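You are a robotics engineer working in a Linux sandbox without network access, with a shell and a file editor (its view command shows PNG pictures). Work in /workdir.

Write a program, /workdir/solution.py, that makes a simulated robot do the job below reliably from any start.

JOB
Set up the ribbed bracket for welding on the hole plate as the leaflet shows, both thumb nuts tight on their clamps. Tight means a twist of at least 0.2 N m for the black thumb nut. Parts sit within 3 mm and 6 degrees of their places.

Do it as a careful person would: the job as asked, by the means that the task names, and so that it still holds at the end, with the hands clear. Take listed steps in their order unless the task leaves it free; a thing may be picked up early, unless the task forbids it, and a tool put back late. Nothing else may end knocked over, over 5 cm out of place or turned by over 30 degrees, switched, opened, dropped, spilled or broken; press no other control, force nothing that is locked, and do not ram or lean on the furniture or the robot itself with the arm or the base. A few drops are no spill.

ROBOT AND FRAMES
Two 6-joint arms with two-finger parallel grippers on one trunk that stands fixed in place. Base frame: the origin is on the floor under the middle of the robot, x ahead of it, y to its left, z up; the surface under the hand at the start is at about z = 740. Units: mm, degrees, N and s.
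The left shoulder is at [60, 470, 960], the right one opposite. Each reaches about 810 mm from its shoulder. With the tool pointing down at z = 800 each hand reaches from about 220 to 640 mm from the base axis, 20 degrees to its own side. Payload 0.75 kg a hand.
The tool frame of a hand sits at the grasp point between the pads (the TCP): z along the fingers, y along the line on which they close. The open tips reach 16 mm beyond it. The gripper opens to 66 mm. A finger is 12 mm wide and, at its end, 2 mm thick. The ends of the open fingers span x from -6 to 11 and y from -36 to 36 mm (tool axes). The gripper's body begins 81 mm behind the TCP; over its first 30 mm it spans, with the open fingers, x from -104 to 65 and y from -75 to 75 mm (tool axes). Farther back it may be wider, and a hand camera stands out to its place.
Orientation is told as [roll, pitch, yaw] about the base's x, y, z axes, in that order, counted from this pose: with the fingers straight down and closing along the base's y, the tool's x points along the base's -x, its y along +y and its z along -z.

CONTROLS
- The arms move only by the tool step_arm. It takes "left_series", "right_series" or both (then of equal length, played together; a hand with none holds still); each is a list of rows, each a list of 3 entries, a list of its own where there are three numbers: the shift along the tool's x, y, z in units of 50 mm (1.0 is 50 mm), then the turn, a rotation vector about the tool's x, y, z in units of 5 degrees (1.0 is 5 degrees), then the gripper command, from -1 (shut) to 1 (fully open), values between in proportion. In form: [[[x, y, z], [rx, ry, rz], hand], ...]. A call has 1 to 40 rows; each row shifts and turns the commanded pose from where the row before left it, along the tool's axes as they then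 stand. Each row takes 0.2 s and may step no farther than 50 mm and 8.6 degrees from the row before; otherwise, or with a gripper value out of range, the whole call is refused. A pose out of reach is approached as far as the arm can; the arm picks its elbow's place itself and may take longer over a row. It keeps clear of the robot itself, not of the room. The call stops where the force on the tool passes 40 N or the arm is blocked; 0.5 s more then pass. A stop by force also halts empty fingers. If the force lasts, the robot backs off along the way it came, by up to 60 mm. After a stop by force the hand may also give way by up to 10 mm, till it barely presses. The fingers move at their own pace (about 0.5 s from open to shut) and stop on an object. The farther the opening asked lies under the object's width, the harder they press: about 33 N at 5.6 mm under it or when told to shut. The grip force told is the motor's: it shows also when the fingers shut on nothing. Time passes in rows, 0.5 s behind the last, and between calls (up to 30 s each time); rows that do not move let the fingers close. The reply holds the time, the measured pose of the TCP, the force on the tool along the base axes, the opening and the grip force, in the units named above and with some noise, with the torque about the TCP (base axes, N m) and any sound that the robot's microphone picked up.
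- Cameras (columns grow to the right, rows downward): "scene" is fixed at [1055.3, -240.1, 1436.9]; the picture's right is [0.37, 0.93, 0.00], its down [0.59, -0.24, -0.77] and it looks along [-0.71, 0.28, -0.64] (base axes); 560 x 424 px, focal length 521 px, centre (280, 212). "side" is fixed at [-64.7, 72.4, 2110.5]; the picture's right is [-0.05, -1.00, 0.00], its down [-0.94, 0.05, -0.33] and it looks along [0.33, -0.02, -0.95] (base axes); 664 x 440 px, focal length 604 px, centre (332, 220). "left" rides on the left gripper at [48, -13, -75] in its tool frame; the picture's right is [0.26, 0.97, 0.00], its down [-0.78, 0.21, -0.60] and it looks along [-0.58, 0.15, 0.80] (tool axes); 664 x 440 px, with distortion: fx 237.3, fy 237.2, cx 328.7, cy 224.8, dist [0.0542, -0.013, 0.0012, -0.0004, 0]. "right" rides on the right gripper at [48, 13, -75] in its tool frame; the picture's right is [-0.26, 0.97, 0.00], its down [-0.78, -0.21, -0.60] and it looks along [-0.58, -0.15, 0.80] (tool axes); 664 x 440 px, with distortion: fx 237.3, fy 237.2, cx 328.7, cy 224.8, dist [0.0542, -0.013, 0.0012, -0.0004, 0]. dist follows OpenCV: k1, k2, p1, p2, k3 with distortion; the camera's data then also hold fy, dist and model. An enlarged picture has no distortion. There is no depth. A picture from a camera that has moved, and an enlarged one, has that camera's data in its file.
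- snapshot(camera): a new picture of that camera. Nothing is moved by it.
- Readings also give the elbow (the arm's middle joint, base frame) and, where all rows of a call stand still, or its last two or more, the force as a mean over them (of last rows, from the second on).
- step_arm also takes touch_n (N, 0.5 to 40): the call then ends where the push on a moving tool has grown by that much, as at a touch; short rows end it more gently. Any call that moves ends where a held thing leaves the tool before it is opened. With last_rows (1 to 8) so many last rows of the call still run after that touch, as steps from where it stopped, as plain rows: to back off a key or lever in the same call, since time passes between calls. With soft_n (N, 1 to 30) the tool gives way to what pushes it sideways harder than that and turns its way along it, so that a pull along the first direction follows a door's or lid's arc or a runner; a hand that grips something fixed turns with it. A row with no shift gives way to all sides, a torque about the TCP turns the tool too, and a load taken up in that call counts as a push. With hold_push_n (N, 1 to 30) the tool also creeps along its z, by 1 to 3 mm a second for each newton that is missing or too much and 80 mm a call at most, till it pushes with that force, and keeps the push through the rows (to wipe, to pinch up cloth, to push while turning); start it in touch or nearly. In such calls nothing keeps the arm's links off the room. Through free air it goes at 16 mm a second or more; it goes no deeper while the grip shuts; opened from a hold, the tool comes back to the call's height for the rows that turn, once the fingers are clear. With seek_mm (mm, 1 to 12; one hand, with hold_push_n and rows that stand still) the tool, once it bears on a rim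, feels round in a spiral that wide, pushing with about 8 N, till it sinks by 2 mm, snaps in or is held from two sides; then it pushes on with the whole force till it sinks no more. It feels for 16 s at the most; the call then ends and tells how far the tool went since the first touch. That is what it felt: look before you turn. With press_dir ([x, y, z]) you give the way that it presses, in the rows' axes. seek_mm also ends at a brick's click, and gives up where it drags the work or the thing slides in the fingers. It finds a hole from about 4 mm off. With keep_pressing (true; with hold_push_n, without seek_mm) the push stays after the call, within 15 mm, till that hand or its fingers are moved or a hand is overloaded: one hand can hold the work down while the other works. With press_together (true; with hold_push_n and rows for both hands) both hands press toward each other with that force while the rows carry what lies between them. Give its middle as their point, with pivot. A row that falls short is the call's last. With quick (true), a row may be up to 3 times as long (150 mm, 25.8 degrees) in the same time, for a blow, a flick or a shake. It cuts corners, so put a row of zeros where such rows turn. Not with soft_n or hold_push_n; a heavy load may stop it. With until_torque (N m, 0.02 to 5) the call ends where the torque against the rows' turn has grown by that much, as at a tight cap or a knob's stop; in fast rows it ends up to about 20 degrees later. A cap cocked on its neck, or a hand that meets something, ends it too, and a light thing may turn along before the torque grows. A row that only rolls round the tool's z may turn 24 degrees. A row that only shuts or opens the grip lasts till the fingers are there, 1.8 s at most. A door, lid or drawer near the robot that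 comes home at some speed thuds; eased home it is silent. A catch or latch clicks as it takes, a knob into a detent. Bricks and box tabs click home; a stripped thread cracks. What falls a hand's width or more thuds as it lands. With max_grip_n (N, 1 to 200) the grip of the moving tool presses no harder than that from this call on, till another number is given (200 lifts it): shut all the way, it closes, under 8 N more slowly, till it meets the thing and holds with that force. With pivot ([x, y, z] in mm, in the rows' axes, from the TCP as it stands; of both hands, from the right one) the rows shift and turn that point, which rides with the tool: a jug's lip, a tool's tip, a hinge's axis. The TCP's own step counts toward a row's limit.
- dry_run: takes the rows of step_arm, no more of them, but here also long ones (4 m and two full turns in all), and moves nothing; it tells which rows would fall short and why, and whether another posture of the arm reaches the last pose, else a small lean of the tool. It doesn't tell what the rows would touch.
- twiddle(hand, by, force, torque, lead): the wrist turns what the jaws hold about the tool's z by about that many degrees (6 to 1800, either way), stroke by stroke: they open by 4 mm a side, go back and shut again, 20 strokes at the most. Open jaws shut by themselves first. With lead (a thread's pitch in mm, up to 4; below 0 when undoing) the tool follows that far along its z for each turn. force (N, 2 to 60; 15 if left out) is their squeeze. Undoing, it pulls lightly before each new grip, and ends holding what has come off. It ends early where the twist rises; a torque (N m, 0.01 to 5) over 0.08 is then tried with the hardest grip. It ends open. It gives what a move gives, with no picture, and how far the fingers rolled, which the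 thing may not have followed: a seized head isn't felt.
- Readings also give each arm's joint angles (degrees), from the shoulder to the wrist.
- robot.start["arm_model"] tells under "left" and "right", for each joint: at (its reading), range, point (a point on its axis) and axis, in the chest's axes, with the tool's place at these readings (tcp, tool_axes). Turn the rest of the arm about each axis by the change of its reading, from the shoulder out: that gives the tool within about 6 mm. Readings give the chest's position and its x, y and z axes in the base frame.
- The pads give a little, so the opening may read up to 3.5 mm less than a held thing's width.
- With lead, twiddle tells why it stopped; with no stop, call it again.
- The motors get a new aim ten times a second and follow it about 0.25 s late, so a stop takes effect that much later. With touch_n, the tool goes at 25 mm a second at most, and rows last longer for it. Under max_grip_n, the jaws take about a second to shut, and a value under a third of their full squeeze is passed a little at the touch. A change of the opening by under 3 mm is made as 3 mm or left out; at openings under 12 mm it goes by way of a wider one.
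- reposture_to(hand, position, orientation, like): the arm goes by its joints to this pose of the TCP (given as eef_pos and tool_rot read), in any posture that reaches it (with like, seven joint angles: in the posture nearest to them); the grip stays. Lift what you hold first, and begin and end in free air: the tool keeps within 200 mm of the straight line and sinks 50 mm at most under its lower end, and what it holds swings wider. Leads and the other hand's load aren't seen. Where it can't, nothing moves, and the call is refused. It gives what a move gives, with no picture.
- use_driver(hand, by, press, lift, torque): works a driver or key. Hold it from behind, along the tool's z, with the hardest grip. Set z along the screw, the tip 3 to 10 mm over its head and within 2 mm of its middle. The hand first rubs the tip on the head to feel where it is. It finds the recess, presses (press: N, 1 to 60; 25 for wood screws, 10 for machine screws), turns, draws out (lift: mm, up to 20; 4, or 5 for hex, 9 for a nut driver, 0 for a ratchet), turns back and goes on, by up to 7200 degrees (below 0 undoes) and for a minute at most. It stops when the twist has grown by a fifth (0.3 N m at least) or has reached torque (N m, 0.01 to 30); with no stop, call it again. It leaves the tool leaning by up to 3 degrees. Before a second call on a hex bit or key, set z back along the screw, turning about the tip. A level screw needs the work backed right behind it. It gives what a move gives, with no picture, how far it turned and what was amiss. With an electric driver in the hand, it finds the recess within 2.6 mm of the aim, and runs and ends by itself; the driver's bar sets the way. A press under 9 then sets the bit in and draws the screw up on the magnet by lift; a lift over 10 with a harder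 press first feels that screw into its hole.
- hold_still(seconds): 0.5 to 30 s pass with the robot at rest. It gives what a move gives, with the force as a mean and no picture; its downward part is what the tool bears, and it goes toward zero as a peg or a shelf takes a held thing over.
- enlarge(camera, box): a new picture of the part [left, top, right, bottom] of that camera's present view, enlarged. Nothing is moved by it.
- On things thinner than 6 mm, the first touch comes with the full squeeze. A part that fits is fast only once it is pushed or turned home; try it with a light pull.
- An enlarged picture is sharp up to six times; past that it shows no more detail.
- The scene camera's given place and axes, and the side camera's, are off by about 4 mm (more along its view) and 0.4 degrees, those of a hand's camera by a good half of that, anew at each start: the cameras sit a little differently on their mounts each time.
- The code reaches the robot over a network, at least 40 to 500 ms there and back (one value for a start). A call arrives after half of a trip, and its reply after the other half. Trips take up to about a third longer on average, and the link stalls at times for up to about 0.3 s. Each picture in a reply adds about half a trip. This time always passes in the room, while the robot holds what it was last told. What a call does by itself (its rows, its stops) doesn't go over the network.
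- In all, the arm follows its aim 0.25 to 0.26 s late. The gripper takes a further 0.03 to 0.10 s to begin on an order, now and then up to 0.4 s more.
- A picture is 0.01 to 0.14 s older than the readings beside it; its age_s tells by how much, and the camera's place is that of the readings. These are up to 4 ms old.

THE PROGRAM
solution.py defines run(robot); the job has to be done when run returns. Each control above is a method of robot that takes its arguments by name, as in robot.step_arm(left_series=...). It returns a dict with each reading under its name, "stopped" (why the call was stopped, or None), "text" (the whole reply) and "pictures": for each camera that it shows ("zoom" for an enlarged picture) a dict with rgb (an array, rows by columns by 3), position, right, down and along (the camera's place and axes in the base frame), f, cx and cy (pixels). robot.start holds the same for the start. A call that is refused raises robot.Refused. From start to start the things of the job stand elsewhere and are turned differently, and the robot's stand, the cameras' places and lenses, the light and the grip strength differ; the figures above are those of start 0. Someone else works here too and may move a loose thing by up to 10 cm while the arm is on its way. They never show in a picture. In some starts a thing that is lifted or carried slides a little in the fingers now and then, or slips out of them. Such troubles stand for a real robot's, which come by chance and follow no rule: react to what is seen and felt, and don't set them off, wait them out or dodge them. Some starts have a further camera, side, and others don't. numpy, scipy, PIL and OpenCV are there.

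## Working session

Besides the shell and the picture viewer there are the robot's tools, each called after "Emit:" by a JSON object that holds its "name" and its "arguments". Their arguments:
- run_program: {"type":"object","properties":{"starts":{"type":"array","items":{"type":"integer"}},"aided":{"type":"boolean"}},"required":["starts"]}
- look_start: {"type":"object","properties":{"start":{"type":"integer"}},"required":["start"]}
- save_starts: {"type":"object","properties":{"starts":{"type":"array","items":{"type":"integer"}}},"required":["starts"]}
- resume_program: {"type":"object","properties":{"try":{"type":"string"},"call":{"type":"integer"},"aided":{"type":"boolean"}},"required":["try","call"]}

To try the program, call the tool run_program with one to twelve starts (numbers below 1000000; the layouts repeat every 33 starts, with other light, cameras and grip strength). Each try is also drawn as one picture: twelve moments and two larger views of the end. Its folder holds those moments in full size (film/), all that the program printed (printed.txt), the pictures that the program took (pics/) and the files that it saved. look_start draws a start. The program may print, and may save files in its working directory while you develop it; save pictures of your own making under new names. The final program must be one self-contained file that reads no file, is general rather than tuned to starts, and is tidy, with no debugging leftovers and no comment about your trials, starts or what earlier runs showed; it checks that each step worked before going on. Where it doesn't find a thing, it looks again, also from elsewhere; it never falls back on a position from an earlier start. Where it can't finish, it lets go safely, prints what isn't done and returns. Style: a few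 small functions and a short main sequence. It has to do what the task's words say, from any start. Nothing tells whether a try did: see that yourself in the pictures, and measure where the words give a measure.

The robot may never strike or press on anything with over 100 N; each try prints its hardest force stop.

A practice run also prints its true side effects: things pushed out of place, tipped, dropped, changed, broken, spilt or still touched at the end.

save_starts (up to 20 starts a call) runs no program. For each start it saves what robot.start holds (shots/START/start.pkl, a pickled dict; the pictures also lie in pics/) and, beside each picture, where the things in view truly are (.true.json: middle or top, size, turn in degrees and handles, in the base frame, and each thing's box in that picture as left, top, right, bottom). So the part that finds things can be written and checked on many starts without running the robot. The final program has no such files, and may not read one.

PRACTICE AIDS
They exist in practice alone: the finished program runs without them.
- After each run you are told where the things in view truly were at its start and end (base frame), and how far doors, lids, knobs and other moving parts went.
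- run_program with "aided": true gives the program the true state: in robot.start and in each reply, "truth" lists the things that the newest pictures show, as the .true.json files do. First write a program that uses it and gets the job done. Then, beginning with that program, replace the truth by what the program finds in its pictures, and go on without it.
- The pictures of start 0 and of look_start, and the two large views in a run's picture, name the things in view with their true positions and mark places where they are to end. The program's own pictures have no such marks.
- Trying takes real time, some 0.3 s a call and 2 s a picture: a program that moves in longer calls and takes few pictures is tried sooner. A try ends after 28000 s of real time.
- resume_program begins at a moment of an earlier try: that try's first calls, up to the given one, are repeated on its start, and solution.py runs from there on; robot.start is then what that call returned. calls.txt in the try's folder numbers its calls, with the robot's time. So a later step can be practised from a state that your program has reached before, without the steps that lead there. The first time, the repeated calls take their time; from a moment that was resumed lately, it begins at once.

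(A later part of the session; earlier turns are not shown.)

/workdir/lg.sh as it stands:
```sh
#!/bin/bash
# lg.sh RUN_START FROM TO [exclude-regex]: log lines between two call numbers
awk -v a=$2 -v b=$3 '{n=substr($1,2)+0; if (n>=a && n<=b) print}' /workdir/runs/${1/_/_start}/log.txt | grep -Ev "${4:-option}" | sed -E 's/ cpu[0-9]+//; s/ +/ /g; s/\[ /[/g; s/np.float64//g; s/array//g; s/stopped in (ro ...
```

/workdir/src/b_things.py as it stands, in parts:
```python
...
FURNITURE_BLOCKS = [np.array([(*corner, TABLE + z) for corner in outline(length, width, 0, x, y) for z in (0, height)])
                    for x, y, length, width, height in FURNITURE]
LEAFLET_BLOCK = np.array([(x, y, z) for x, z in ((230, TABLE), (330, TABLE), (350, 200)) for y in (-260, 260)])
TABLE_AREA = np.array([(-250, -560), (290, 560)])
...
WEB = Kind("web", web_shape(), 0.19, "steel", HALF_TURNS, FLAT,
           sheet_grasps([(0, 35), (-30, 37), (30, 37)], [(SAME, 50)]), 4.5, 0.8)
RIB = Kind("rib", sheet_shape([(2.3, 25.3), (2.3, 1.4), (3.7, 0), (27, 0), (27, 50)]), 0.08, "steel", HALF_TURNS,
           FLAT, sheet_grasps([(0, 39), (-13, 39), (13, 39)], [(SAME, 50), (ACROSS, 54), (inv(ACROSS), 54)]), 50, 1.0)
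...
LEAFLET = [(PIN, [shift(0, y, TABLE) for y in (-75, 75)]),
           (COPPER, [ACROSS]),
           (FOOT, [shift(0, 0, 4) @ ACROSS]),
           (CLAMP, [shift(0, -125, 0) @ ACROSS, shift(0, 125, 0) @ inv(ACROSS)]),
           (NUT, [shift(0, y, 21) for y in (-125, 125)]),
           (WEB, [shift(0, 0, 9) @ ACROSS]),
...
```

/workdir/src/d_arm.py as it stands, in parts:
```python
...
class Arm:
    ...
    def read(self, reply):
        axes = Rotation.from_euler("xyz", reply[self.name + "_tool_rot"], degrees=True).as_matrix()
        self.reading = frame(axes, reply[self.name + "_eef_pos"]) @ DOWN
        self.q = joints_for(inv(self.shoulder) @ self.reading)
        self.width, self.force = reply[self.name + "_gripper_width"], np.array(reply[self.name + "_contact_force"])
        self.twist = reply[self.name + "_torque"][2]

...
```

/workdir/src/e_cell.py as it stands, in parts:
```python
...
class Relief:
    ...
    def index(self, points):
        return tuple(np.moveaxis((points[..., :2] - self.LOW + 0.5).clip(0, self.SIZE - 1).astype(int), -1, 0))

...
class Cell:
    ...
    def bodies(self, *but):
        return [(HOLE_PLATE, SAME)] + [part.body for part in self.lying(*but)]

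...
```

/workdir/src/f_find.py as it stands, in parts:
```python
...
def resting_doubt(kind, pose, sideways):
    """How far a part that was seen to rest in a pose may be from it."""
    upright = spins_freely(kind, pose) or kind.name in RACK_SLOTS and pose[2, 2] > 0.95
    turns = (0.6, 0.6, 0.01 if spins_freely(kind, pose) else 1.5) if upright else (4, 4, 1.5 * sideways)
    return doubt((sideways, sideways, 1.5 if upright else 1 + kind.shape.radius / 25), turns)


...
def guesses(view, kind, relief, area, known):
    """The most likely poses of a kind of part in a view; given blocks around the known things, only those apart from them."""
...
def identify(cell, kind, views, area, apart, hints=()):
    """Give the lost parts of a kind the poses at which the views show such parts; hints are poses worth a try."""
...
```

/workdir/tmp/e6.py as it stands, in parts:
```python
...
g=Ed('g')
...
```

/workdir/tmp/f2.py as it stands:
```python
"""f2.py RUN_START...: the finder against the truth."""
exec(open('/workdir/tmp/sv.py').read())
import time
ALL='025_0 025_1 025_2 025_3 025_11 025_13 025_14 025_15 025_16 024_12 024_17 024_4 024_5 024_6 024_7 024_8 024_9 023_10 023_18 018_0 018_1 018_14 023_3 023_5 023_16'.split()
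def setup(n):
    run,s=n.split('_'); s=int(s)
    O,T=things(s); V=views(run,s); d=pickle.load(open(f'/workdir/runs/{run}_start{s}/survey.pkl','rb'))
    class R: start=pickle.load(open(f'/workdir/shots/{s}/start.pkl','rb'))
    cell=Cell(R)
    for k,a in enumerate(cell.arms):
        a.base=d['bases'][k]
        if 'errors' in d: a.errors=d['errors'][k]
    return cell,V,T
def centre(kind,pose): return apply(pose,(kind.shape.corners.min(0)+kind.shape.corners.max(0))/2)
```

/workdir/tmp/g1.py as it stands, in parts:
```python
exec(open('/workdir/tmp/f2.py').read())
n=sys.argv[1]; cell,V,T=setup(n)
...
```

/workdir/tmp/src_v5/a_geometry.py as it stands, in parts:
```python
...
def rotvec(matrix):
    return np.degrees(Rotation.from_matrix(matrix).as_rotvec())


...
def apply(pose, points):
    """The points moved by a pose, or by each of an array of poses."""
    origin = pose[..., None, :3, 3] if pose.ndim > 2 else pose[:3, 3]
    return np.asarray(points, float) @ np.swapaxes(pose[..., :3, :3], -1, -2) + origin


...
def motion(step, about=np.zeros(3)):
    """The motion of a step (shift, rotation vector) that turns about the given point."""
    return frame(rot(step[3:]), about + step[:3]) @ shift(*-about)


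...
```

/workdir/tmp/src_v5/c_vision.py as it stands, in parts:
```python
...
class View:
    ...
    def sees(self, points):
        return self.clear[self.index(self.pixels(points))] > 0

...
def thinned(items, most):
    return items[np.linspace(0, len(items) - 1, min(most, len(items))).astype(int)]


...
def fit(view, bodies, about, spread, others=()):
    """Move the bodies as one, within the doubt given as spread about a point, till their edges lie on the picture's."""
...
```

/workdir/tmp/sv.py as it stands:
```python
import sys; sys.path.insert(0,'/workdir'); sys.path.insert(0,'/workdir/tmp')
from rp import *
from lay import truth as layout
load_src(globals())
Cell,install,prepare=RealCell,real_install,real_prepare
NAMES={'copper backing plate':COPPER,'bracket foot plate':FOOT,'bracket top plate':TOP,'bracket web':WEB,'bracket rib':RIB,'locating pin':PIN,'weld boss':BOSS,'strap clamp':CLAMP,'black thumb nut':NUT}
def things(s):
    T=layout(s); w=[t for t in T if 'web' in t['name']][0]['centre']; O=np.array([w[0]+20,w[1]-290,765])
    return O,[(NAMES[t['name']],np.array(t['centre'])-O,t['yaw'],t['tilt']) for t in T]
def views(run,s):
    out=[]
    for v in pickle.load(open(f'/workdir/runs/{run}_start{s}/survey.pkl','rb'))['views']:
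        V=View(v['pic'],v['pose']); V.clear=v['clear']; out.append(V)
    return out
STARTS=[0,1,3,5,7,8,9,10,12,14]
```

View /workdir/tmp/a.png

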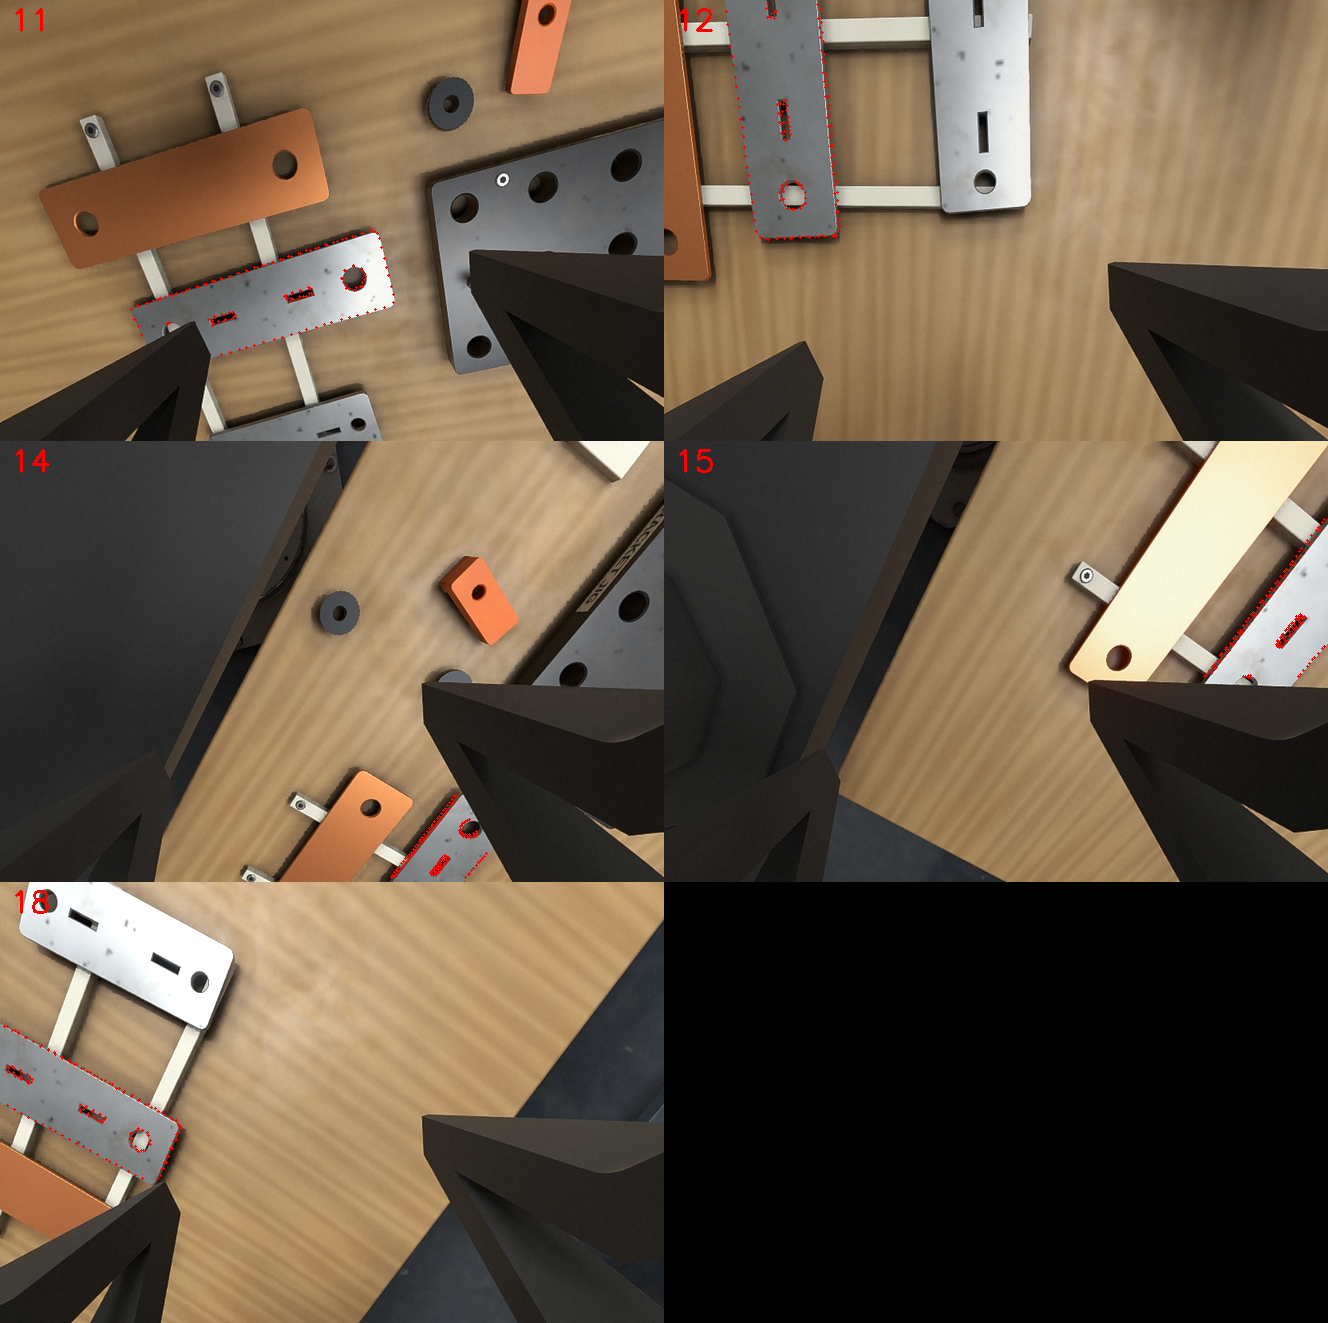

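```bash
cd /workdir; export OMP_NUM_THREADS=1; cat > tmp/g2.py <<'E'
exec(open('/workdir/tmp/f2.py').read())
n=sys.argv[1]; cell,V,T=setup(n)
kind=[k for k,_ in LEAFLET if k.name.startswith(sys.argv[2])][0]
k,c,yaw,t=[x for x in T if x[0] is kind][0]
print(c,yaw)
def note(*a): pass
for kk in (WEB,RIB): identify(cell,kk,V,TABLE_AREA,True)
relief=cell.relief()
known = [*FURNITURE_BLOCKS * (kind.tint in ("steel", "black")), LEAFLET_BLOCK, *(apply(pose, shape.corners) for shape, pose in cell.bodies())]
R=sorted((g for v in V for g in guesses(v,kind,relief,TABLE_AREA,known)),key=lambda g:-g[0])
for s,p,v in R[:40]:
    f=fit(v,[(kind.shape,p)],apply(p,kind.shape.middle),resting_doubt(kind,p,3.5))
    print(V.index(v),round(s,2),apply(p,kind.shape.middle).round(),rotvec(p[:3,:3]).round(), round(f.score,2), apply(f.motion@p,kind.shape.middle).round(),round(v.sees(apply(p,thinned(kind.shape.solid,80))).mean(),2))
E
python3 tmp/g2.py 026_7 foot; python3 tmp/g2.py 026_11 foot
```

```text
[ -17. -281.  -13.] -87.0
17 0.89 [ -22. -218.  -16.] [ 0.  0. 82.] 0.81 [ -19. -218.  -14.] 0.11
17 0.8 [ -22. -218.  -16.] [ 0.  0. 90.] 0.82 [ -19. -218.  -14.] 0.11
20 0.74 [ -22. -242.  -16.] [ 0.  0. 90.] 0.67 [ -22. -242.  -17.] 0.19
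21 0.69 [ -16. -314.  -16.] [ 0.  0. 98.] 0.9 [ -16. -314.  -16.] 0.14
20 0.67 [ -22. -236.  -16.] [ 0.  0. 98.] 0.81 [ -22. -236.  -16.] 0.15
16 0.64 [ -16. -314.  -16.] [ 0.  0. 98.] 0.7 [ -18. -314.  -16.] 0.16
21 0.63 [ -16. -314.  -16.] [ 0.  0. 90.] 0.9 [ -16. -314.  -16.] 0.11
16 0.62 [ -16. -326.  -16.] [ 0.  0. 90.] 0.59 [ -17. -332.  -15.] 0.18
14 0.61 [ -16. -236.  -16.] [ 0.  0. 90.] 0.76 [ -16. -235.  -17.] 0.3
12 0.56 [ -16. -278.  -16.] [ 0.  0. 90.] 0.65 [ -17. -280.  -13.] 0.64
14 0.56 [ -16. -236.  -16.] [ 0.  0. 98.] 0.76 [ -16. -235.  -17.] 0.3
16 0.52 [ 200. -128.  -16.] [ 0.  0. 82.] 0.62 [ 198. -127.  -18.] 0.69
21 0.52 [ 104. -284.  -16.] [ 0.  0. 98.] 0.54 [ 104. -286.  -18.] 0.74
18 0.51 [ -16. -278.  -16.] [ 0.  0. 90.] 0.71 [ -18. -278.  -16.] 0.76
12 0.5 [ 104. -272.  -16.] [ 0.  0. 98.] 0.64 [ 104. -263.  -12.] 0.6
11 0.49 [ -16. -284.  -16.] [ 0.  0. 90.] 0.78 [ -16. -281.  -14.] 0.86
14 0.47 [ -22. -272.  -16.] [ 0.  0. 82.] 0.79 [ -19. -280.  -10.] 0.35
21 0.45 [ 104. -284.  -16.] [ 0.  0. 90.] 0.54 [ 104. -287.  -18.] 0.76
18 0.44 [ -22. -278.  -16.] [ 0.  0. 98.] 0.7 [ -18. -278.  -16.] 0.72
20 0.44 [ 104. -290.  -16.] [ 0.  0. 98.] 0.46 [ 105. -290.  -15.] 0.89
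8 0.43 [  2. 232. -16.] [  0.   0. 112.] 0.17 [  2. 232. -17.] 0.15
8 0.42 [-136.  226.  -16.] [ 0.  0. 90.] 0.42 [-134.  229.  -17.] 0.78
15 0.42 [ -16. -278.  -16.] [ 0.  0. 98.] 0.8 [ -15. -280.  -15.] 0.35
1 0.42 [206.  64. -16.] [ 0.  0. 75.] 0.34 [207.  65. -13.] 0.81
8 0.41 [-22. 226. -16.] [ 0.  0. 90.] 0.45 [-21. 225. -16.] 0.24
11 0.41 [ -16. -278.  -16.] [ 0.  0. 98.] 0.78 [ -16. -281.  -14.] 0.85
8 0.41 [-10. 244. -16.] [ 0.  0. 75.] 0.34 [-18. 244. -25.] 0.16
12 0.4 [ 104. -284.  -16.] [ 0.  0. 90.] 0.44 [ 106. -288.  -13.] 0.65
5 0.4 [212.  82. -16.] [ 0.  0. 82.] 0.41 [205.  82. -16.] 0.81
20 0.39 [ 104. -290.  -16.] [ 0.  0. 90.] 0.46 [ 105. -290.  -14.] 0.84
12 0.39 [ -22. -278.  -16.] [ 0.  0. 98.] 0.63 [ -19. -280.  -15.] 0.65
18 0.39 [ 104. -260.  -16.] [ 0.  0. 98.] 0.47 [ 105. -271.  -17.] 0.75
8 0.38 [  2. 232. -16.] [  0.   0. 105.] 0.22 [ -2. 232. -21.] 0.12
7 0.38 [ 74. 292. -16.] [ 0.  0. 90.] 0.54 [ 72. 292. -19.] 0.56
13 0.37 [206. -50. -16.] [ 0.  0. 82.] 0.48 [204. -48. -18.] 0.79
18 0.36 [ 104. -284.  -16.] [ 0.  0. 98.] 0.45 [ 106. -284.  -16.] 0.88
17 0.36 [-46. -26. -16.] [ 0.  0. 82.] 0.17 [-46. -30. -22.] 0.65
14 0.36 [   8. -242.  -16.] [ 0.  0. 90.] 0.37 [  10. -243.  -12.] 0.15
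14 0.36 [-46. -26. -16.] [ 0.  0. 82.] 0.25 [-44. -32. -19.] 0.42
16 0.35 [ 200. -134.  -16.] [ 0.  0. 82.] 0.59 [ 199. -128.  -23.] 0.72
[ -21. -311.  -13.] -97.0
8 0.8 [  2. 316. -16.] [ 0.  0. 90.] 0.59 [  1. 316. -18.] 0.14
8 0.79 [  2. 316. -16.] [ 0.  0. 98.] 0.61 [  1. 316. -18.] 0.15
17 0.64 [ -16. -260.  -16.] [ 0.  0. 82.] 0.68 [ -17. -260.  -16.] 0.09
17 0.58 [ -16. -266.  -16.] [ 0.  0. 82.] 0.76 [ -17. -266.  -15.] 0.06
10 0.57 [  86. -326.  -16.] [ 0.  0. 90.] 0.62 [  85. -327.  -15.] 0.79
17 0.52 [ -16. -266.  -16.] [ 0.  0. 75.] 0.75 [ -17. -266.  -15.] 0.06
12 0.5 [ -10. -260.  -16.] [ 0.  0. 98.] 0.5 [ -10. -260.  -17.] 0.09
13 0.5 [ -22. -308.  -16.] [ 0.  0. 82.] 0.68 [ -21. -312.  -13.] 0.65
17 0.47 [ -16. -260.  -16.] [ 0.  0. 90.] 0.75 [ -17. -260.  -16.] 0.08
10 0.47 [  86. -326.  -16.] [ 0.  0. 98.] 0.63 [  85. -327.  -15.] 0.75
12 0.47 [ -16. -260.  -16.] [ 0.  0. 90.] 0.87 [ -14. -260.  -14.] 0.11
10 0.47 [ -22. -314.  -16.] [ 0.  0. 82.] 0.74 [ -21. -312.  -13.] 0.92
13 0.46 [ -16. -248.  -16.] [ 0.  0. 82.] 0.51 [ -19. -246.  -26.] 0.66
18 0.44 [ -22. -308.  -16.] [ 0.  0. 82.] 0.77 [ -22. -311.  -14.] 0.68
8 0.43 [-10. 334. -16.] [ 0.  0. 75.] 0.41 [-19. 337. -21.] 0.22
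13 0.4 [ -28. -308.  -16.] [ 0.  0. 75.] 0.66 [ -21. -312.  -13.] 0.61
8 0.39 [-136.  226.  -16.] [ 0.  0. 90.] 0.41 [-138.  226.  -16.] 0.98
6 0.39 [206.   4. -16.] [ 0.  0. 98.] 0.39 [205.   5. -15.] 1.0
7 0.39 [ 74. 292. -16.] [ 0.  0. 90.] 0.51 [ 72. 290. -23.] 0.99
18 0.38 [ -10. -314.  -16.] [ 0.  0. 75.] 0.74 [ -22. -311.  -14.] 0.6
14 0.37 [ -22. -284.  -16.] [ 0.  0. 75.] 0.69 [ -20. -284.  -18.] 0.06
14 0.37 [ -22. -284.  -16.] [ 0.  0. 82.] 0.72 [ -20. -284.  -18.] 0.06
0 0.36 [-148.  226.  -16.] [ 0.  0. 82.] 0.43 [-147.  230.  -18.] 0.51
1 0.35 [-142.  214.  -16.] [ 0.  0. 90.] 0.43 [-146.  211.  -16.] 0.91
12 0.35 [ -16. -266.  -16.] [ 0.  0. 82.] 0.9 [ -14. -266.  -15.] 0.1
5 0.35 [-130.  214.  -16.] [ 0.  0. 82.] 0.2 [-127.  213.  -19.] 0.52
6 0.34 [206.   4. -16.] [ 0.  0. 90.] 0.52 [202.   5. -10.] 1.0
15 0.32 [  32. -344.  -16.] [ 0.  0. 82.] 0.41 [  36. -344.  -15.] 0.54
2 0.3 [272.  88. -16.] [0. 0. 7.] 0.47 [270.  83. -19.] 0.7
5 0.3 [-142.  214.  -16.] [ 0.  0. 90.] 0.41 [-146.  210.  -15.] 0.52
12 0.3 [-46. -26. -16.] [ 0.  0. 98.] 0.28 [-49. -31. -19.] 0.72
6 0.29 [212. -14. -16.] [ 0.  0. 82.] 0.34 [212. -14. -23.] 0.94
17 0.29 [ 236. -218.  -16.] [ 0.  0. 90.] 0.53 [ 230. -219.  -21.] 0.57
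5 0.29 [-148.  214.  -16.] [ 0.  0. 98.] 0.41 [-146.  210.  -15.] 0.54
15 0.29 [ -16. -308.  -16.] [ 0.  0. 90.] 0.63 [ -20. -311.  -15.] 0.71
9 0.29 [-34. 310. -16.] [ 0.  0. 75.] 0.23 [-23. 307.  -7.] 0.54
1 0.29 [-148.  214.  -16.] [ 0.  0. 98.] 0.42 [-146.  211.  -10.] 0.89
1 0.28 [-46. -26. -16.] [ 0.  0. 90.] 0.49 [-50. -26. -19.] 0.71
13 0.28 [  86. -326.  -16.] [ 0.  0. 90.] 0.39 [  83. -327.  -14.] 1.0
0 0.28 [194.  94. -16.] [ 0.  0. 90.] 0.49 [194.  94. -16.] 0.1
```

```bash
cd /workdir; W=200 ./lg.sh 026_14 225 470 "option|settle|register|held" | head -150
```

```text
[231 t449] close strap clamp #79 score 0.60 n239 [-0.71 -0.32 -1.55 0.28 -0.96 -0.13]
[234 t455] gripped right 23.80 24 [0.68 0.58 -0.77 0.01 -0.29 -0.08]
[236 t457] leg strap clamp 6.36 fit
[244 t474] sink strap clamp 0.00 15.20 14.75 [0.6 0.29 -0.02 0.14 -0.07 -0.2 ]
[245 t475] sink strap clamp 0.00 5.20 4.88 [0.47 0.31 -0.03 0.24 -0.14 -0.13]
[246 t477] sink strap clamp 0.00 -3.00 0.66 [0.95 1. -0.05 0.4 0.17 -0.15]
[252 t484] confirm strap clamp #89 score 0.81 n232 [0.48 0.94 0.3 -0.29 0.12 -0.5 ]
[252 t484] confirmed strap clamp [1.31 0.45] <[-141, -87, -18] y68.0 t11> <[0, -115, 11] y-90.0 t0>
[252 t484] CHECKPOINT strap clamp call 252
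[252 t484] plan strap clamp 4.46 ('left', 'fit', ([6. , 0. , 15.5]), 24, 28, 40)
[258 t499] close strap clamp #90 score 0.74 n300 [-0.66 -0.39 -0.29 -0.72 0.32 -0.01]
[262 t506] gripped left 23.80 24 [-0.16 1.14 -0.53 -0.03 0.16 0.17]
[265 t511] MISHAP the strap clamp slipped out of the fingers <[-131, -86, -18] y49.0 t11> <[0, -115, 11] y-90.0 t0>
[278 t535] plan strap clamp 8.30 ('right', 'set down', ([6. , 0. , 15.5]), 24, 21, 21)
[280 t544] close strap clamp #91 score 0.71 n265 [0.37 -0.6 -0.65 -0.09 -1.05 -0.46]
[283 t550] gripped right 23.80 24 [-0.62 0.71 0.28 0.03 -0.27 0.14]
[285 t552] leg strap clamp 7.84 set down
[290 t563] plan strap clamp 1.67 ('left', 'fit', ([6. , 0. , 15.5]), 24, 19, 30)
[293 t572] close strap clamp #94 score 0.73 n302 [0.07 0.54 -0.75 -0.7 0.95 0.03]
[296 t578] gripped left 23.80 24 [0.85 -0.54 -0.33 0.02 -0.24 0.01]
[298 t580] leg strap clamp 1.25 fit
[304 t591] sink strap clamp 0.00 13.43 12.91 [-0.72 -0.67 0.01 0.14 -0.04 0.01]
[305 t593] sink strap clamp 0.00 3.43 2.88 [-0.77 -0.53 0.01 0.14 0.12 -0.17]
[306 t594] sink strap clamp 0.00 -3.00 0.43 [0.08 -0.67 -0.02 -0.34 0. -0.1 ]
[311 t600] confirm strap clamp #104 score 0.83 n274 [-0.22 -0.48 0.58 0.38 -0.34 -0.02]
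[311 t600] confirmed strap clamp [0.6 0.81] <[0, 116, 11] y90.0 t0> <[0, -115, 11] y-90.0 t0>
[311 t600] CHECKPOINT thumb nut call 311
[311 t600] plan thumb nut 3.37 ('right', 'fit', ([0., 0., 11.]), 27.4, 40, 40)
[314 t611] close thumb nut #105 score 0.02 n167 [0.14 0.15 0.23 -0.01 -0.01 0. ]
[314 t611] close thumb nut #106 score 0.02 n167 [-3.57 2.07 -0.94 -0. 0.05 -0. ]
[314 t611] MISHAP the thumb nut is not where it was seen <[115, 186, -17] y68.0 t0> <[-196, -198, -17] y164.0 t0>
[322 t628] plan thumb nut 3.72 ('right', 'fit', ([0., 0., 11.]), 27.4, 40, 40)
[324 t634] close thumb nut #107 score 0.74 n174 [-0.32 -0.26 -0.58 0.01 0.01 0. ]
[328 t641] gripped right 26.40 27.40 [0.45 0.97 0.79 -0.09 0.09 -0.28]
[330 t644] leg thumb nut 2.09 fit
[331 t648] MISHAP the thumb nut slipped out of the fingers <[115, 186, -17] y68.0 t0> <[-58, -122, 8] y22.0 t180>
[343 t666] plan thumb nut 5.91 ('right', 'fit', ([0., 0., 11.]), 27.4, 35, 35)
[345 t676] close thumb nut #110 score 0.58 n168 [-0.7 -0.65 0.41 0. 0.17 0. ]
[348 t682] gripped right 26.40 27.40 [0.55 0.19 0.41 0.1 -0.1 -0.14]
[350 t684] leg thumb nut 2.47 fit
[355 t694] nut 3.40 16 0 [1.02 0.23 -4.25 0.37 -0.53 -0.11]
[356 t697] wind -0.05 0.12 26.40 [-1.11 -0.96 -4.17 -0.06 0.33 -0.13]
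[359 t699] confirm thumb nut #122 score 0.65 n163 [1.36 1.36 -6.79 -0.09 -0.07 0. ]
[359 t699] confirmed thumb nut [0.44 12.06] <[115, 186, -17] y68.0 t0> <[0, -125, 29] y6.0 t180>
[359 t699] stroke -4.39 120 [0. -0.05]
[362 t707] wind 0.00 -0.02 26.70 [0.02 -0.07 0.94 0.03 -0.12 0.02]
[363 t710] wind 0.06 -0.06 26.70 [0.39 0.1 1.2 -0.18 -0.06 0.1 ]
[366 t712] confirm thumb nut #124 score 0.67 n155 [0.58 0.01 -0.12 -0.1 0.02 0. ]
[366 t712] confirmed thumb nut [0.58 0.14] <[115, 186, -17] y68.0 t0> <[0, -125, 29] y-69.0 t180>
[366 t712] stroke -4.50 40 [-0.05 0. 0.06]
[369 t720] wind 0.14 -0.01 26.40 [-0.41 0.57 1.36 0.04 0.03 0.35]
[370 t722] wind -0.02 0.16 26.40 [0.49 -0.11 1.27 0.04 -0.38 0.3 ]
[373 t724] confirm thumb nut #126 score 0.65 n154 [0.38 -0.17 -0.09 -0.28 0.24 -0. ]
[373 t724] confirmed thumb nut [0.43 0.17] <[115, 186, -17] y68.0 t0> <[0, -125, 29] y-144.0 t180>
[373 t724] stroke -4.59 -40 [0.06 0.14 -0.02]
[374 t727] plan thumb nut 5.56 ('right', 'fit', ([0. , 0. , 13.5]), 27.4, 40, 40)
[384 t741] close thumb nut #127 score 0.64 n168 [-0.27 -0.02 0.18 -0.18 -0.39 0. ]
[387 t747] gripped right 26.40 27.40 [-0.14 -0.09 -1.02 0.16 0.06 -0.15]
[388 t748] nut -4.71 16 0 [0.59 0.22 -0.3 -0.03 -0.16 -0.05]
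[389 t751] wind 0.01 -0.07 26.40 [-0.18 0.55 0.69 -0.12 -0.28 0.22]
[390 t753] wind 0.15 0.21 26.40 [0.92 0.61 0.8 -0.34 -0.2 0.48]
[393 t756] confirm thumb nut #129 score 0.63 n132 [0.18 -0. -0.18 -0.35 0.33 -0. ]
[393 t756] confirmed thumb nut [0.23 0.3 ] <[115, 186, -17] y68.0 t0> <[0, -125, 29] y142.0 t180>
[393 t756] stroke -4.58 2920 [0. 0.01 0.15]
[396 t763] wind -0.09 -0.04 26.70 [0.5 0.85 1.34 -0.17 -0.12 0.06]
[397 t766] wind -0.03 0.15 26.70 [0.43 0.56 1.37 -0.13 -0.27 -0.02]
[400 t768] confirm thumb nut #131 score 0.70 n130 [0.14 0.54 -0.01 -0.33 0.45 0. ]
[400 t768] confirmed thumb nut [0.62 0.14] <[115, 186, -17] y68.0 t0> <[0, -125, 29] y67.0 t180>
[400 t768] stroke -4.59 2840 [0.15 -0.09 -0.03]
[403 t776] wind 0.11 0.03 26.40 [0.07 0.12 1.72 -0.03 -0.02 0.2 ]
[404 t778] wind 0.03 0.14 26.40 [0.25 0.11 2.1 -0.27 -0.25 0.15]
[407 t781] confirm thumb nut #133 score 0.67 n152 [0.58 0.11 0.01 -0.22 0.28 0. ]
[407 t781] confirmed thumb nut [0.63 0.1 ] <[115, 186, -17] y68.0 t0> <[1, -125, 29] y-4.0 t180>
[407 t781] stroke -4.58 2760 [-0.03 0.11 0.03]
[410 t788] wind -0.04 0.00 26.40 [0.25 0.28 2.27 -0.06 -0.17 0.06]
[411 t791] wind 0.03 0.17 26.40 [0.57 0.22 2.21 -0.34 -0.53 0.59]
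[414 t793] confirm thumb nut #135 score 0.69 n149 [0.6 0.06 0.05 -0.13 0.19 -0. ]
[414 t793] confirmed thumb nut [0.63 0.11] <[115, 186, -17] y68.0 t0> <[1, -125, 29] y-78.0 t180>
[414 t793] stroke -4.53 2680 [0.03 -0.04 0.03]
[417 t801] wind 0.05 -0.03 26.70 [0.09 -0.34 1.14 0.13 -0.16 0.01]
[418 t803] wind 0.07 0.12 26.70 [0.27 -0.16 1.1 -0.34 -0.04 -0. ]
[421 t805] confirm thumb nut #137 score 0.71 n140 [0.43 -0.12 -0.03 -0.24 0.44 0. ]
[421 t805] confirmed thumb nut [0.5 0.15] <[115, 186, -17] y68.0 t0> <[1, -125, 29] y-153.0 t180>
[421 t805] stroke -4.56 2600 [0.03 0.05 0.07]
[424 t813] wind -0.01 0.01 26.40 [-0.04 -0.21 1.57 -0.07 -0.03 0.03]
[425 t816] wind 0.05 0.16 26.40 [-0.1 0.52 1.63 -0.37 -0.13 -0. ]
[428 t818] confirm thumb nut #139 score 0.65 n141 [0.39 0.14 -0.06 -0.27 0.35 0. ]
[428 t818] confirmed thumb nut [0.47 0.17] <[115, 186, -17] y68.0 t0> <[0, -125, 29] y134.0 t180>
[428 t818] stroke -4.62 2520 [0.07 -0.01 0.05]
[431 t826] wind 0.22 -0.02 26.40 [0.22 -0.31 0.72 -0.01 -0.1 0.33]
[432 t828] wind 0.08 0.20 26.40 [-0.43 0. 0.91 -0.43 -0.02 0.13]
[435 t830] confirm thumb nut #141 score 0.64 n159 [0.34 0.09 0.04 -0.28 0.37 -0. ]
[435 t830] confirmed thumb nut [0.41 0.16] <[115, 186, -17] y68.0 t0> <[0, -125, 29] y60.0 t180>
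[435 t830] stroke -4.58 2440 [0.05 0.22 0.08]
[438 t838] wind 0.15 -0.02 26.40 [-0.44 0.33 0.95 -0.06 0.1 0.28]
[439 t841] wind 0.21 0.14 26.40 [0.46 -0.42 1.37 -0.29 0.09 0.46]
[442 t843] confirm thumb nut #143 score 0.67 n138 [-0.3 -0.63 0.03 -0.27 0.45 0. ]
[442 t843] confirmed thumb nut [0.77 0.15] <[115, 186, -17] y68.0 t0> <[0, -126, 29] y-15.0 t180>
[442 t843] stroke -4.55 2360 [0.08 0.15 0.21]
[445 t851] wind -0.08 -0.04 26.40 [0.32 0.93 2.97 0.08 0.17 -0.12]
[446 t853] wind 0.20 0.13 26.40 [1.36 0.37 2.9 -0.21 -0.04 0.19]
[449 t856] confirm thumb nut #145 score 0.65 n136 [0.43 0.41 -0.06 -0.24 0.39 0. ]
[449 t856] confirmed thumb nut [0.65 0.17] <[115, 186, -17] y68.0 t0> <[0, -125, 29] y-90.0 t180>
[449 t856] stroke -4.60 2280 [0.21 -0.08 0.2 ]
[452 t863] wind 0.26 -0.02 26.40 [0.35 0.22 2.13 0.12 -0.01 0.33]
[455 t865] confirm thumb nut #147 score 0.62 n146 [0.59 0.06 0.03 -0.32 0.34 -0. ]
[455 t865] confirmed thumb nut [0.64 0.14] <[115, 186, -17] y68.0 t0> <[1, -125, 29] y-125.0 t180>
[455 t865] stroke -4.57 2200 [-0.08 0.2 0.26]
[456 t868] CHECKPOINT thumb nut call 456
[456 t868] plan thumb nut 10.32 ('left', 'fit', ([0., 0., 18.]), 27.4, 30, 30)
[461 t880] close thumb nut #148 score 0.70 n173 [-0.47 0.65 1.09 0.22 0.34 -0. ]
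[464 t885] gripped left 26.40 27.40 [-0.62 0.46 -0.3 -0.02 0. 0.22]
[468 t889] leg thumb nut 1.08 fit
```

```bash
cd /workdir; cat src/d_arm.py
```

```text
# ---------------------------------------------------------------- the arms

UPPER_ARM, FOREARM = 305.8, 300.0
AXES, LINKS = (2, 1, 1, 0, 1, 0), (0, 0, UPPER_ARM, FOREARM, 0, 0)
HAND = frame([[0, 0, 1], [0, 1, 0], [-1, 0, 0]], (199.8, 0, 0))
JOINT_LOW, JOINT_HIGH = np.array([-110, -150, 19, -135, 11, -162]), np.array([110, -9.5, 152, 135, 119, 162])
JOINT_EASE = np.array([10, 10, 40, 50, 22, 30])
PARKED = np.array([0.0, -100, 105, 0, 85, 0])
MASSES = [(1, 200, 0.8), (2, 170, 0.7), (5, 80, 0.8)]  # link, mm along it, kg
BALLS = np.array([(1, x, 0, 0, 55) for x in range(60, 310, 60)] + [(2, x, 0, 0, 42) for x in range(50, 301, 50)]
                 + [(6, 0, 0, -2, 37), (6, 0, 0, -150, 48), (6, -75, 0, -112, 46)]
                 + [(6, 0, y, z, 42) for y in (-36, 36) for z in (-48, -90)])  # link, place on it, radius
SAG = np.array([0, 0.15, 0.135, 0.9, 0.5, 0])  # degrees per N m of the arm's own weight
GIVE = np.array([1.3, 0.28, 0.15, 1.0, 1.0, 5.5])  # degrees per N m of load
FRICTION = np.array([0.14, 0.15, 0.33, 0.12, 0.13, 0.07])  # degrees by which a joint trails
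FRICTION_RISE = np.array([0, 0.09, 0, 0, 0, 0])  # more of them per N m
MODEL_DOUBT = np.r_[8, 8, 8, 0.15, 0.15, 0.6, [2.0] * 6, 0, 0.05, 0.08, 0.15, 0.15, 0, 2, 2, 2, 0.4, 0.4, 0.4]
LOCAL_DOUBT = np.r_[[0.4] * 3, [0.12] * 3]


def chain(q):
    """The frames of the six joints and of the tool, from the shoulder."""
    frames = [SAME]
    for axis, link, degrees in zip(AXES, LINKS, np.moveaxis(q, -1, 0)):
        frames.append(frames[-1] @ shift(link, 0, 0) @ turn(axis, degrees))
    return np.stack([*frames[1:], frames[-1] @ HAND], -3)


def joints_for(tool):
    """The inverse of chain; out of reach the elbow comes out straight."""
    wrist = tool @ inv(HAND)
    x, y, z = np.moveaxis(wrist[..., :3, 3], -1, 0)
    reach = np.sqrt(x * x + y * y + z * z).clip(10, UPPER_ARM + FOREARM - 0.01)
    lift = np.arctan2(z, np.hypot(x, y)) + np.arccos((UPPER_ARM ** 2 + reach ** 2 - FOREARM ** 2) / (2 * UPPER_ARM * reach))
    bend = np.arccos((reach ** 2 - UPPER_ARM ** 2 - FOREARM ** 2) / (2 * UPPER_ARM * FOREARM))
    waist = np.arctan2(y, x)
    m = turn(1, np.degrees(lift - bend)) @ turn(2, -np.degrees(waist)) @ wrist
    return np.degrees(np.stack([waist, -lift, bend, np.arctan2(m[..., 1, 0], -m[..., 2, 0]),
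                                np.arccos(m[..., 0, 0].clip(-1, 1)), np.arctan2(m[..., 0, 1], m[..., 0, 2])], -1))


def torques(q, load):
    """Gravity's torques on the joints in N m: of the arm's own weight, and of a load in kg at the tool."""
    frames = chain(q)
    levers = np.stack([np.cross(UP, frames[..., k, :3, axis]) for k, axis in enumerate(AXES)], -2) * -0.00981

    def weight_at(link, along):
        point = frames[..., link, :3, 3] + along * frames[..., link, :3, 0]
        return ((point[..., None, :] - frames[..., :6, :3, 3]) * levers).sum(-1) * (np.arange(6) <= link)
    return sum(kg * weight_at(link, along) for link, along, kg in MASSES), load * weight_at(6, 0)


def strain(q):
    """How awkward a posture is: 0 at ease, endless beyond the joints' useful range."""
    room = np.minimum(q - JOINT_LOW, JOINT_HIGH - q)
    return np.where((room < 0).any(-1), np.inf, 3 * (ramp(-room, -JOINT_EASE, 0) ** 2).sum(-1))


def within_range(q):
    """Postures cut back to the joints' range; an arm that is too straight keeps its aim."""
    missing = (JOINT_LOW[2] - 2 - q[..., 2:3]).clip(0)
    return (q + missing * [0, -0.5, 1, 0, -0.5, 0]).clip(JOINT_LOW - 2, JOINT_HIGH + 2)


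def stairs(start, path, straight):
    """A path in pieces such that, where the elbow is straighter than given, it waits while the shoulder rises.

    If it bent at the same time, the friction of the two joints would read as a blow on the tool.
    """
    steps = np.diff(path, axis=0, prepend=[start])
    hard, pieces = (steps[:, 1] < -0.01) & (steps[:, 2] > 0.01) & (path[:, 2] < straight), []
    for rows in np.split(np.arange(len(path)), np.flatnonzero(np.diff(hard)) + 1):
        piece, before = path[rows], path[rows[0]] - steps[rows[0]]
        if hard[rows[0]]:
            pieces.append(piece + np.outer(piece[:, 2] - before[2], [0, 0, -1, 0, np.cos(np.radians(before[3])), 0]))
            piece = paced(np.array([pieces[-1][-1], piece[-1]]), 20)
        pieces.append(piece)
    return pieces


def paced(path, pace):
    """A path of the joints cut into rows of at most pace mm, with a gentle start and stop."""
    tools = chain(path)[:, 6]
    steps = inv(tools[:-1]) @ tools[1:]
    rows = np.maximum(norm(steps[:, :3, 3], axis=1) / pace, norm(rotvec(steps[:, :3, :3]), axis=1) / 7.5)
    lengths = np.r_[0, np.cumsum(rows + 1e-9)]
    count = min(int(lengths[-1]) + 3, int(3 * lengths[-1]) + 1)
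    speeds = np.minimum(np.minimum(np.arange(count), np.arange(count)[::-1]) + 1, 3)
    return np.stack([np.interp(np.cumsum(speeds) / speeds.sum() * lengths[-1], lengths, joint) for joint in path.T], 1)


def between(start, end, shares):
    step = gap(start, end)
    return np.array([frame(rot(share * step[3:]) @ start[:3, :3], start[:3, 3] + share * step[:3]) for share in shares])


class Arm:
    """One arm: a model of where its tool truly is, and a controller that allows for its sag and friction."""

    def __init__(self, robot, name):
        self.robot, self.name, self.side = robot, name, 1 if name == "left" else -1
        self.shoulder = shift(60, 470 * self.side, 960)
        self.base = shift(-500, 0, -765)
        self.command = self.part = self.grasp = self.hold = self.first_hold = self.other = None
        self.errors, self.covariance = np.zeros(30), np.diag(np.r_[MODEL_DOUBT, LOCAL_DOUBT] ** 2)
        self.trim, self.opening, self.load = np.zeros(6), OPEN, 0.0
        self.read(robot.start)
        self.checked_at, self.in_step = self.q, False
        self.mount = self.told_mount = inv(self.reading) @ camera_pose(robot.start["pictures"][name])

    def call(self, control, **arguments):
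        """Use one of the robot's controls and take both arms' readings from the reply."""
        try:
            reply = getattr(self.robot, control)(**arguments)
        except self.robot.Refused as refusal:
            raise Mishap(f"the {self.name} arm refused a move: {refusal}")
        self.read(reply)
        self.other.read(reply)
        short = "out of reach" in reply["text"]
        if reply["stopped"] or short:
            self.command = self.shoulder @ chain(self.q - SAG * torques(self.q, 0)[0])[6]
            self.trim, self.in_step = np.zeros(6), False
        for arm in (self, self.other):
            if arm.part and arm.width < arm.grasp.width / 2 - 0.5:
                part = arm.forget_part()
                part.lose()
                raise Mishap(f"the {part.kind.name} slipped out of the fingers")
        if short:
            raise Mishap(f"the {self.name} arm cannot reach there")
        if reply["stopped"]:
            raise Halt(f"the {self.name} arm was stopped: {reply['stopped']}")

    def take_part(self, part, hold):
        self.part, self.hold, self.first_hold = part, hold, hold

    def forget_part(self):
        """Note that the held part is now on its own, where the hand has it."""
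        part, self.part, self.load = self.part, None, 0.0
        part.pose = self.pose @ self.hold
        return part

    def read(self, reply):
        axes = Rotation.from_euler("xyz", reply[self.name + "_tool_rot"], degrees=True).as_matrix()
        self.reading = frame(axes, reply[self.name + "_eef_pos"]) @ DOWN
        self.q = joints_for(inv(self.shoulder) @ self.reading)
        self.width, self.force = reply[self.name + "_gripper_width"], np.array(reply[self.name + "_contact_force"])
        self.twist = reply[self.name + "_torque"][2]

    def bends(self, q, errors):
        return errors[6:12] + errors[12:18] * sum(torques(q, self.load))

    def frames(self, q, errors=None):
        """Where the joints and the tool truly are at these readings."""
        errors = self.errors if errors is None else errors
        frames = motion(errors[:6]) @ self.base @ self.shoulder @ chain(q + self.bends(q, errors))
        frames[..., 6, :, :] = frames[..., 6, :, :] @ motion(errors[18:24] + errors[24:])
        return frames

    @property
    def pose(self):
        return self.frames(self.q)[6]

    def solve(self, tool):
        """The readings at which the tool truly has this pose."""
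        errors = self.errors
        true = joints_for(inv(motion(errors[:6]) @ self.base @ self.shoulder) @ tool @ inv(motion(errors[18:24] + errors[24:])))
        q = true - self.bends(true - errors[6:12], errors)
        return np.where(true[..., 2:3] < 5, true, q)

    def balls(self, q):
        """Centres and radii of balls that cover the arm and what it holds."""
        held = apply(self.hold, thinned(self.part.kind.shape.corners, 16)) if self.part else []
        balls = np.vstack([BALLS, *((6, *point, 12) for point in held)])
        frames = self.frames(q)[..., balls[:, 0].astype(int), :3, :]
        return (frames @ np.c_[balls[:, 1:4], np.ones(len(balls))][..., None])[..., 0], balls[:, 4]

    def blocks(self):
        """Sets of corners that cover the gripper and the forearm."""
        pose, cube = self.pose, 36 * np.array(list(itertools.product((-1, 1), repeat=3)))
        return ([apply(pose, corners + [0, side * self.width / 2, 0]) for corners, side in BLOCKS]
                + [centre + cube for centre in self.balls(self.q)[0][:11]])

    def picture(self, points):
        return picture_of(self.robot, self.name, self.pose @ self.mount, points)

    def find_fingertips(self):
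        """Learn how the camera truly sits on the hand, from its own open fingertips."""
        tips = Fingertips()
        view = View(self.picture(apply(self.pose, tips.edges[:, :3] * 1.2)), self.told_mount)
        found = fit(view, [(tips, SAME)], self.told_mount[:3, 3], doubt(2.5, 0.25))
        note("fingertips", self.name, found, view, [(tips, SAME)])  #D
        self.mount = inv(found.motion) @ self.told_mount
        return found.score > 0.6

    def sighting(self, errors, camera):
        """The step by which the world would seem moved, seen from the camera's pose, if the model had these errors."""
        return gap(SAME, camera @ inv(self.frames(self.q, errors)[6] @ self.mount))

    def sighting_rates(self, errors, camera):
        here = self.sighting(errors, camera)
        return np.array([self.sighting(errors + nudge, camera) - here for nudge in np.eye(30) * 0.01]).T / 0.01

    def register(self, view, bodies, others=(), least=0.4):
        """Fit the known bodies in the view; if they are there, correct the view's pose and the arm's model."""
        fade = np.r_[np.ones(24), [np.exp(-norm(self.q - self.checked_at) / 25)] * 6]
        start, covariance = self.errors * fade, self.covariance * np.outer(fade, fade)
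        covariance[24:, 24:] += np.diag(LOCAL_DOUBT ** 2 * (1.1 - fade[24:] ** 2))
        rates = self.sighting_rates(start, view.pose)
        spread = 1.5 * np.linalg.cholesky(rates @ covariance @ rates.T)
        found = fit(view, bodies, np.zeros(3), spread, others)
        note("register", self.name, found, view, bodies, others)  #D
        if found.score < least or found.count < 60:
            return False
        errors, noise = start, spread @ inv(found.weight) @ spread.T
        for _ in range(3):
            rates = self.sighting_rates(errors, view.pose)
            gain = covariance @ rates.T @ inv(rates @ covariance @ rates.T + noise)
            errors = start + gain @ (spread @ found.step - self.sighting(errors, view.pose) + rates @ (errors - start))
        self.errors, self.covariance, self.checked_at = errors, covariance - gain @ rates @ covariance, self.q
        view.pose = inv(found.motion) @ view.pose
        return True

    def reposture(self, q):
        """Go to a posture through free air; after that the commanded pose is known, unless the move was stopped."""
        self.command, self.trim, self.in_step = self.shoulder @ chain(self.neutral(q))[6], np.zeros(6), True
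        angles = Rotation.from_matrix((self.command @ DOWN)[:3, :3]).as_euler("xyz", degrees=True)
        like = np.insert(q * [-self.side, 1, 1, -self.side, 1, -self.side] + [0, 78.8, 11.2, 0, 0, 0], 2, 0)
        with suppress(Halt):
            self.call("reposture_to", hand=self.name, position=self.command[:3, 3].tolist(), orientation=angles.tolist(), like=like.tolist())

    def neutral(self, q, press=0.0):
        """The order that balances the arm at q, pressing down with so many newtons."""
        own, load = torques(q, self.load - press / 9.81)
        return q - SAG * own - GIVE * load

    def order(self, aims):
        """Send the arm through these joint orders, a row each."""
        rows, grip = [], float(2 * self.opening / OPEN - 1)
        for aim in self.shoulder @ chain(np.array(aims))[:, 6]:
            aim = motion(self.trim, aim[:3, 3]) @ aim
            step = gap(SAME, inv(self.command) @ aim)
            for pose in between(self.command, aim, np.linspace(0, 1, int(max(norm(step[:3]) / 49, norm(step[3:]) / 8.5)) + 2)[1:]):
                step, self.command = gap(SAME, inv(self.command) @ pose), pose
                rows.append([(step[:3] / 50).tolist(), (step[3:] / 5).tolist(), grip])
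        for first in range(0, len(rows), 40):
            self.call("step_arm", **{self.name + "_series": rows[first:first + 40]})

    def stirred(self, path):
        """For each joint, how surely it has to move to follow a path."""
        return np.tanh((abs(path - self.q).max(0) / 0.1) ** 3)

    def lead(self, path, press=0.0):
        """Lead the joints along a path, ahead of them by their friction.

        While the shoulder raises a load, an idle elbow leans into its friction the same way, or the load would read far too large.
        """
        ways = np.tanh(np.diff(path, axis=0, prepend=[self.q]) / 0.02)
        ways[-1] = np.tanh((path[-1] - (path[-4] if len(path) > 3 else self.q)) / 0.02)
        friction = FRICTION + FRICTION_RISE * abs(sum(torques(path, self.load)))
        ways *= self.stirred(path)
        if self.load > 0.15:
            ways[(ways[:, 1] < -0.5) & (ways[:, 2] < 0.5) & (path[:, 2] < 55), 2] = -1 if self.in_step else -1.6
        aims = self.neutral(path, press) + friction * ways
        self.order([*aims, aims[-1]])

    def learn(self, aim, stirred):
        """Trim later orders by a share of what the joints that moved through free air have missed their aim by."""
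        miss = (aim - self.q).clip(-2, 2)
        step = (miss - (0.6 if self.in_step else 0.3) * miss.clip(-1, 1)) * stirred
        self.trim = self.trim + gap(*chain(np.array([self.q, self.q + step]))[:, 6])

    def follow(self, path, free=True):
        """Go along a path of the joints, more gently after a stop; in free air, learn from where they land."""
        before = self.q  #D
        stirred = self.stirred(path)
        for stops in range(4):
            try:
                for piece in stairs(self.q, path, 44 + 15 * stops):
                    self.lead(piece)
                break
            except Halt:
                if stops == 3:
                    raise
                path = paced(np.vstack([self.q, path[norm(path - self.q, axis=1).argmin():]]), 15 - 5 * stops)
        trace(self, before, path, free)  #D
        if free:
            self.learn(path[-1], stirred)

    def line(self, start, end):
        return self.solve(between(start, end, np.linspace(0, 1, 12)))

    def move(self, tool, pace=30.0, free=True):
        """Move the tool in a straight line."""
        path = self.line(self.pose, tool)
        if abs(path - path.clip(JOINT_LOW, JOINT_HIGH)).max() > 6:
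            raise Mishap(f"the {self.name} arm cannot reach there")
        self.follow(paced(path, pace), free)

    def settle(self, tool, points, sideways, upward, free=True):
        """Nudge the tool till the points on it are that near their places; tells the miss as a share of that."""
        for tries_left in (3, 2, 1, 0):
            misses = abs(apply(tool, points) - apply(self.pose, points))
            miss = max(norm(misses[:, :2], axis=1).max() / sideways, misses[:, 2].max() / upward)
            note("settle", self.name, tries_left, miss, gap(self.pose, tool))  #D
            if miss < 1 or not tries_left:
                return miss
            self.move(tool, 10, free)

    def relax(self):
        """Stay, with no more push on the joints than bears the arm and its load."""
        self.order([self.neutral(self.q)])

    def grip(self, opening):
        """Set the opening, and wait till the fingers are there or have met something."""
        self.opening, before = opening, self.width
        for _ in range(3):
            with suppress(Halt):
                if abs(self.width - opening) > 2:
                    self.call("step_arm", **{self.name + "_series": [[[0, 0, 0], [0, 0, 0], float(2 * opening / OPEN - 1)]]})
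                if abs(self.width - before) > 1:
                    return
```

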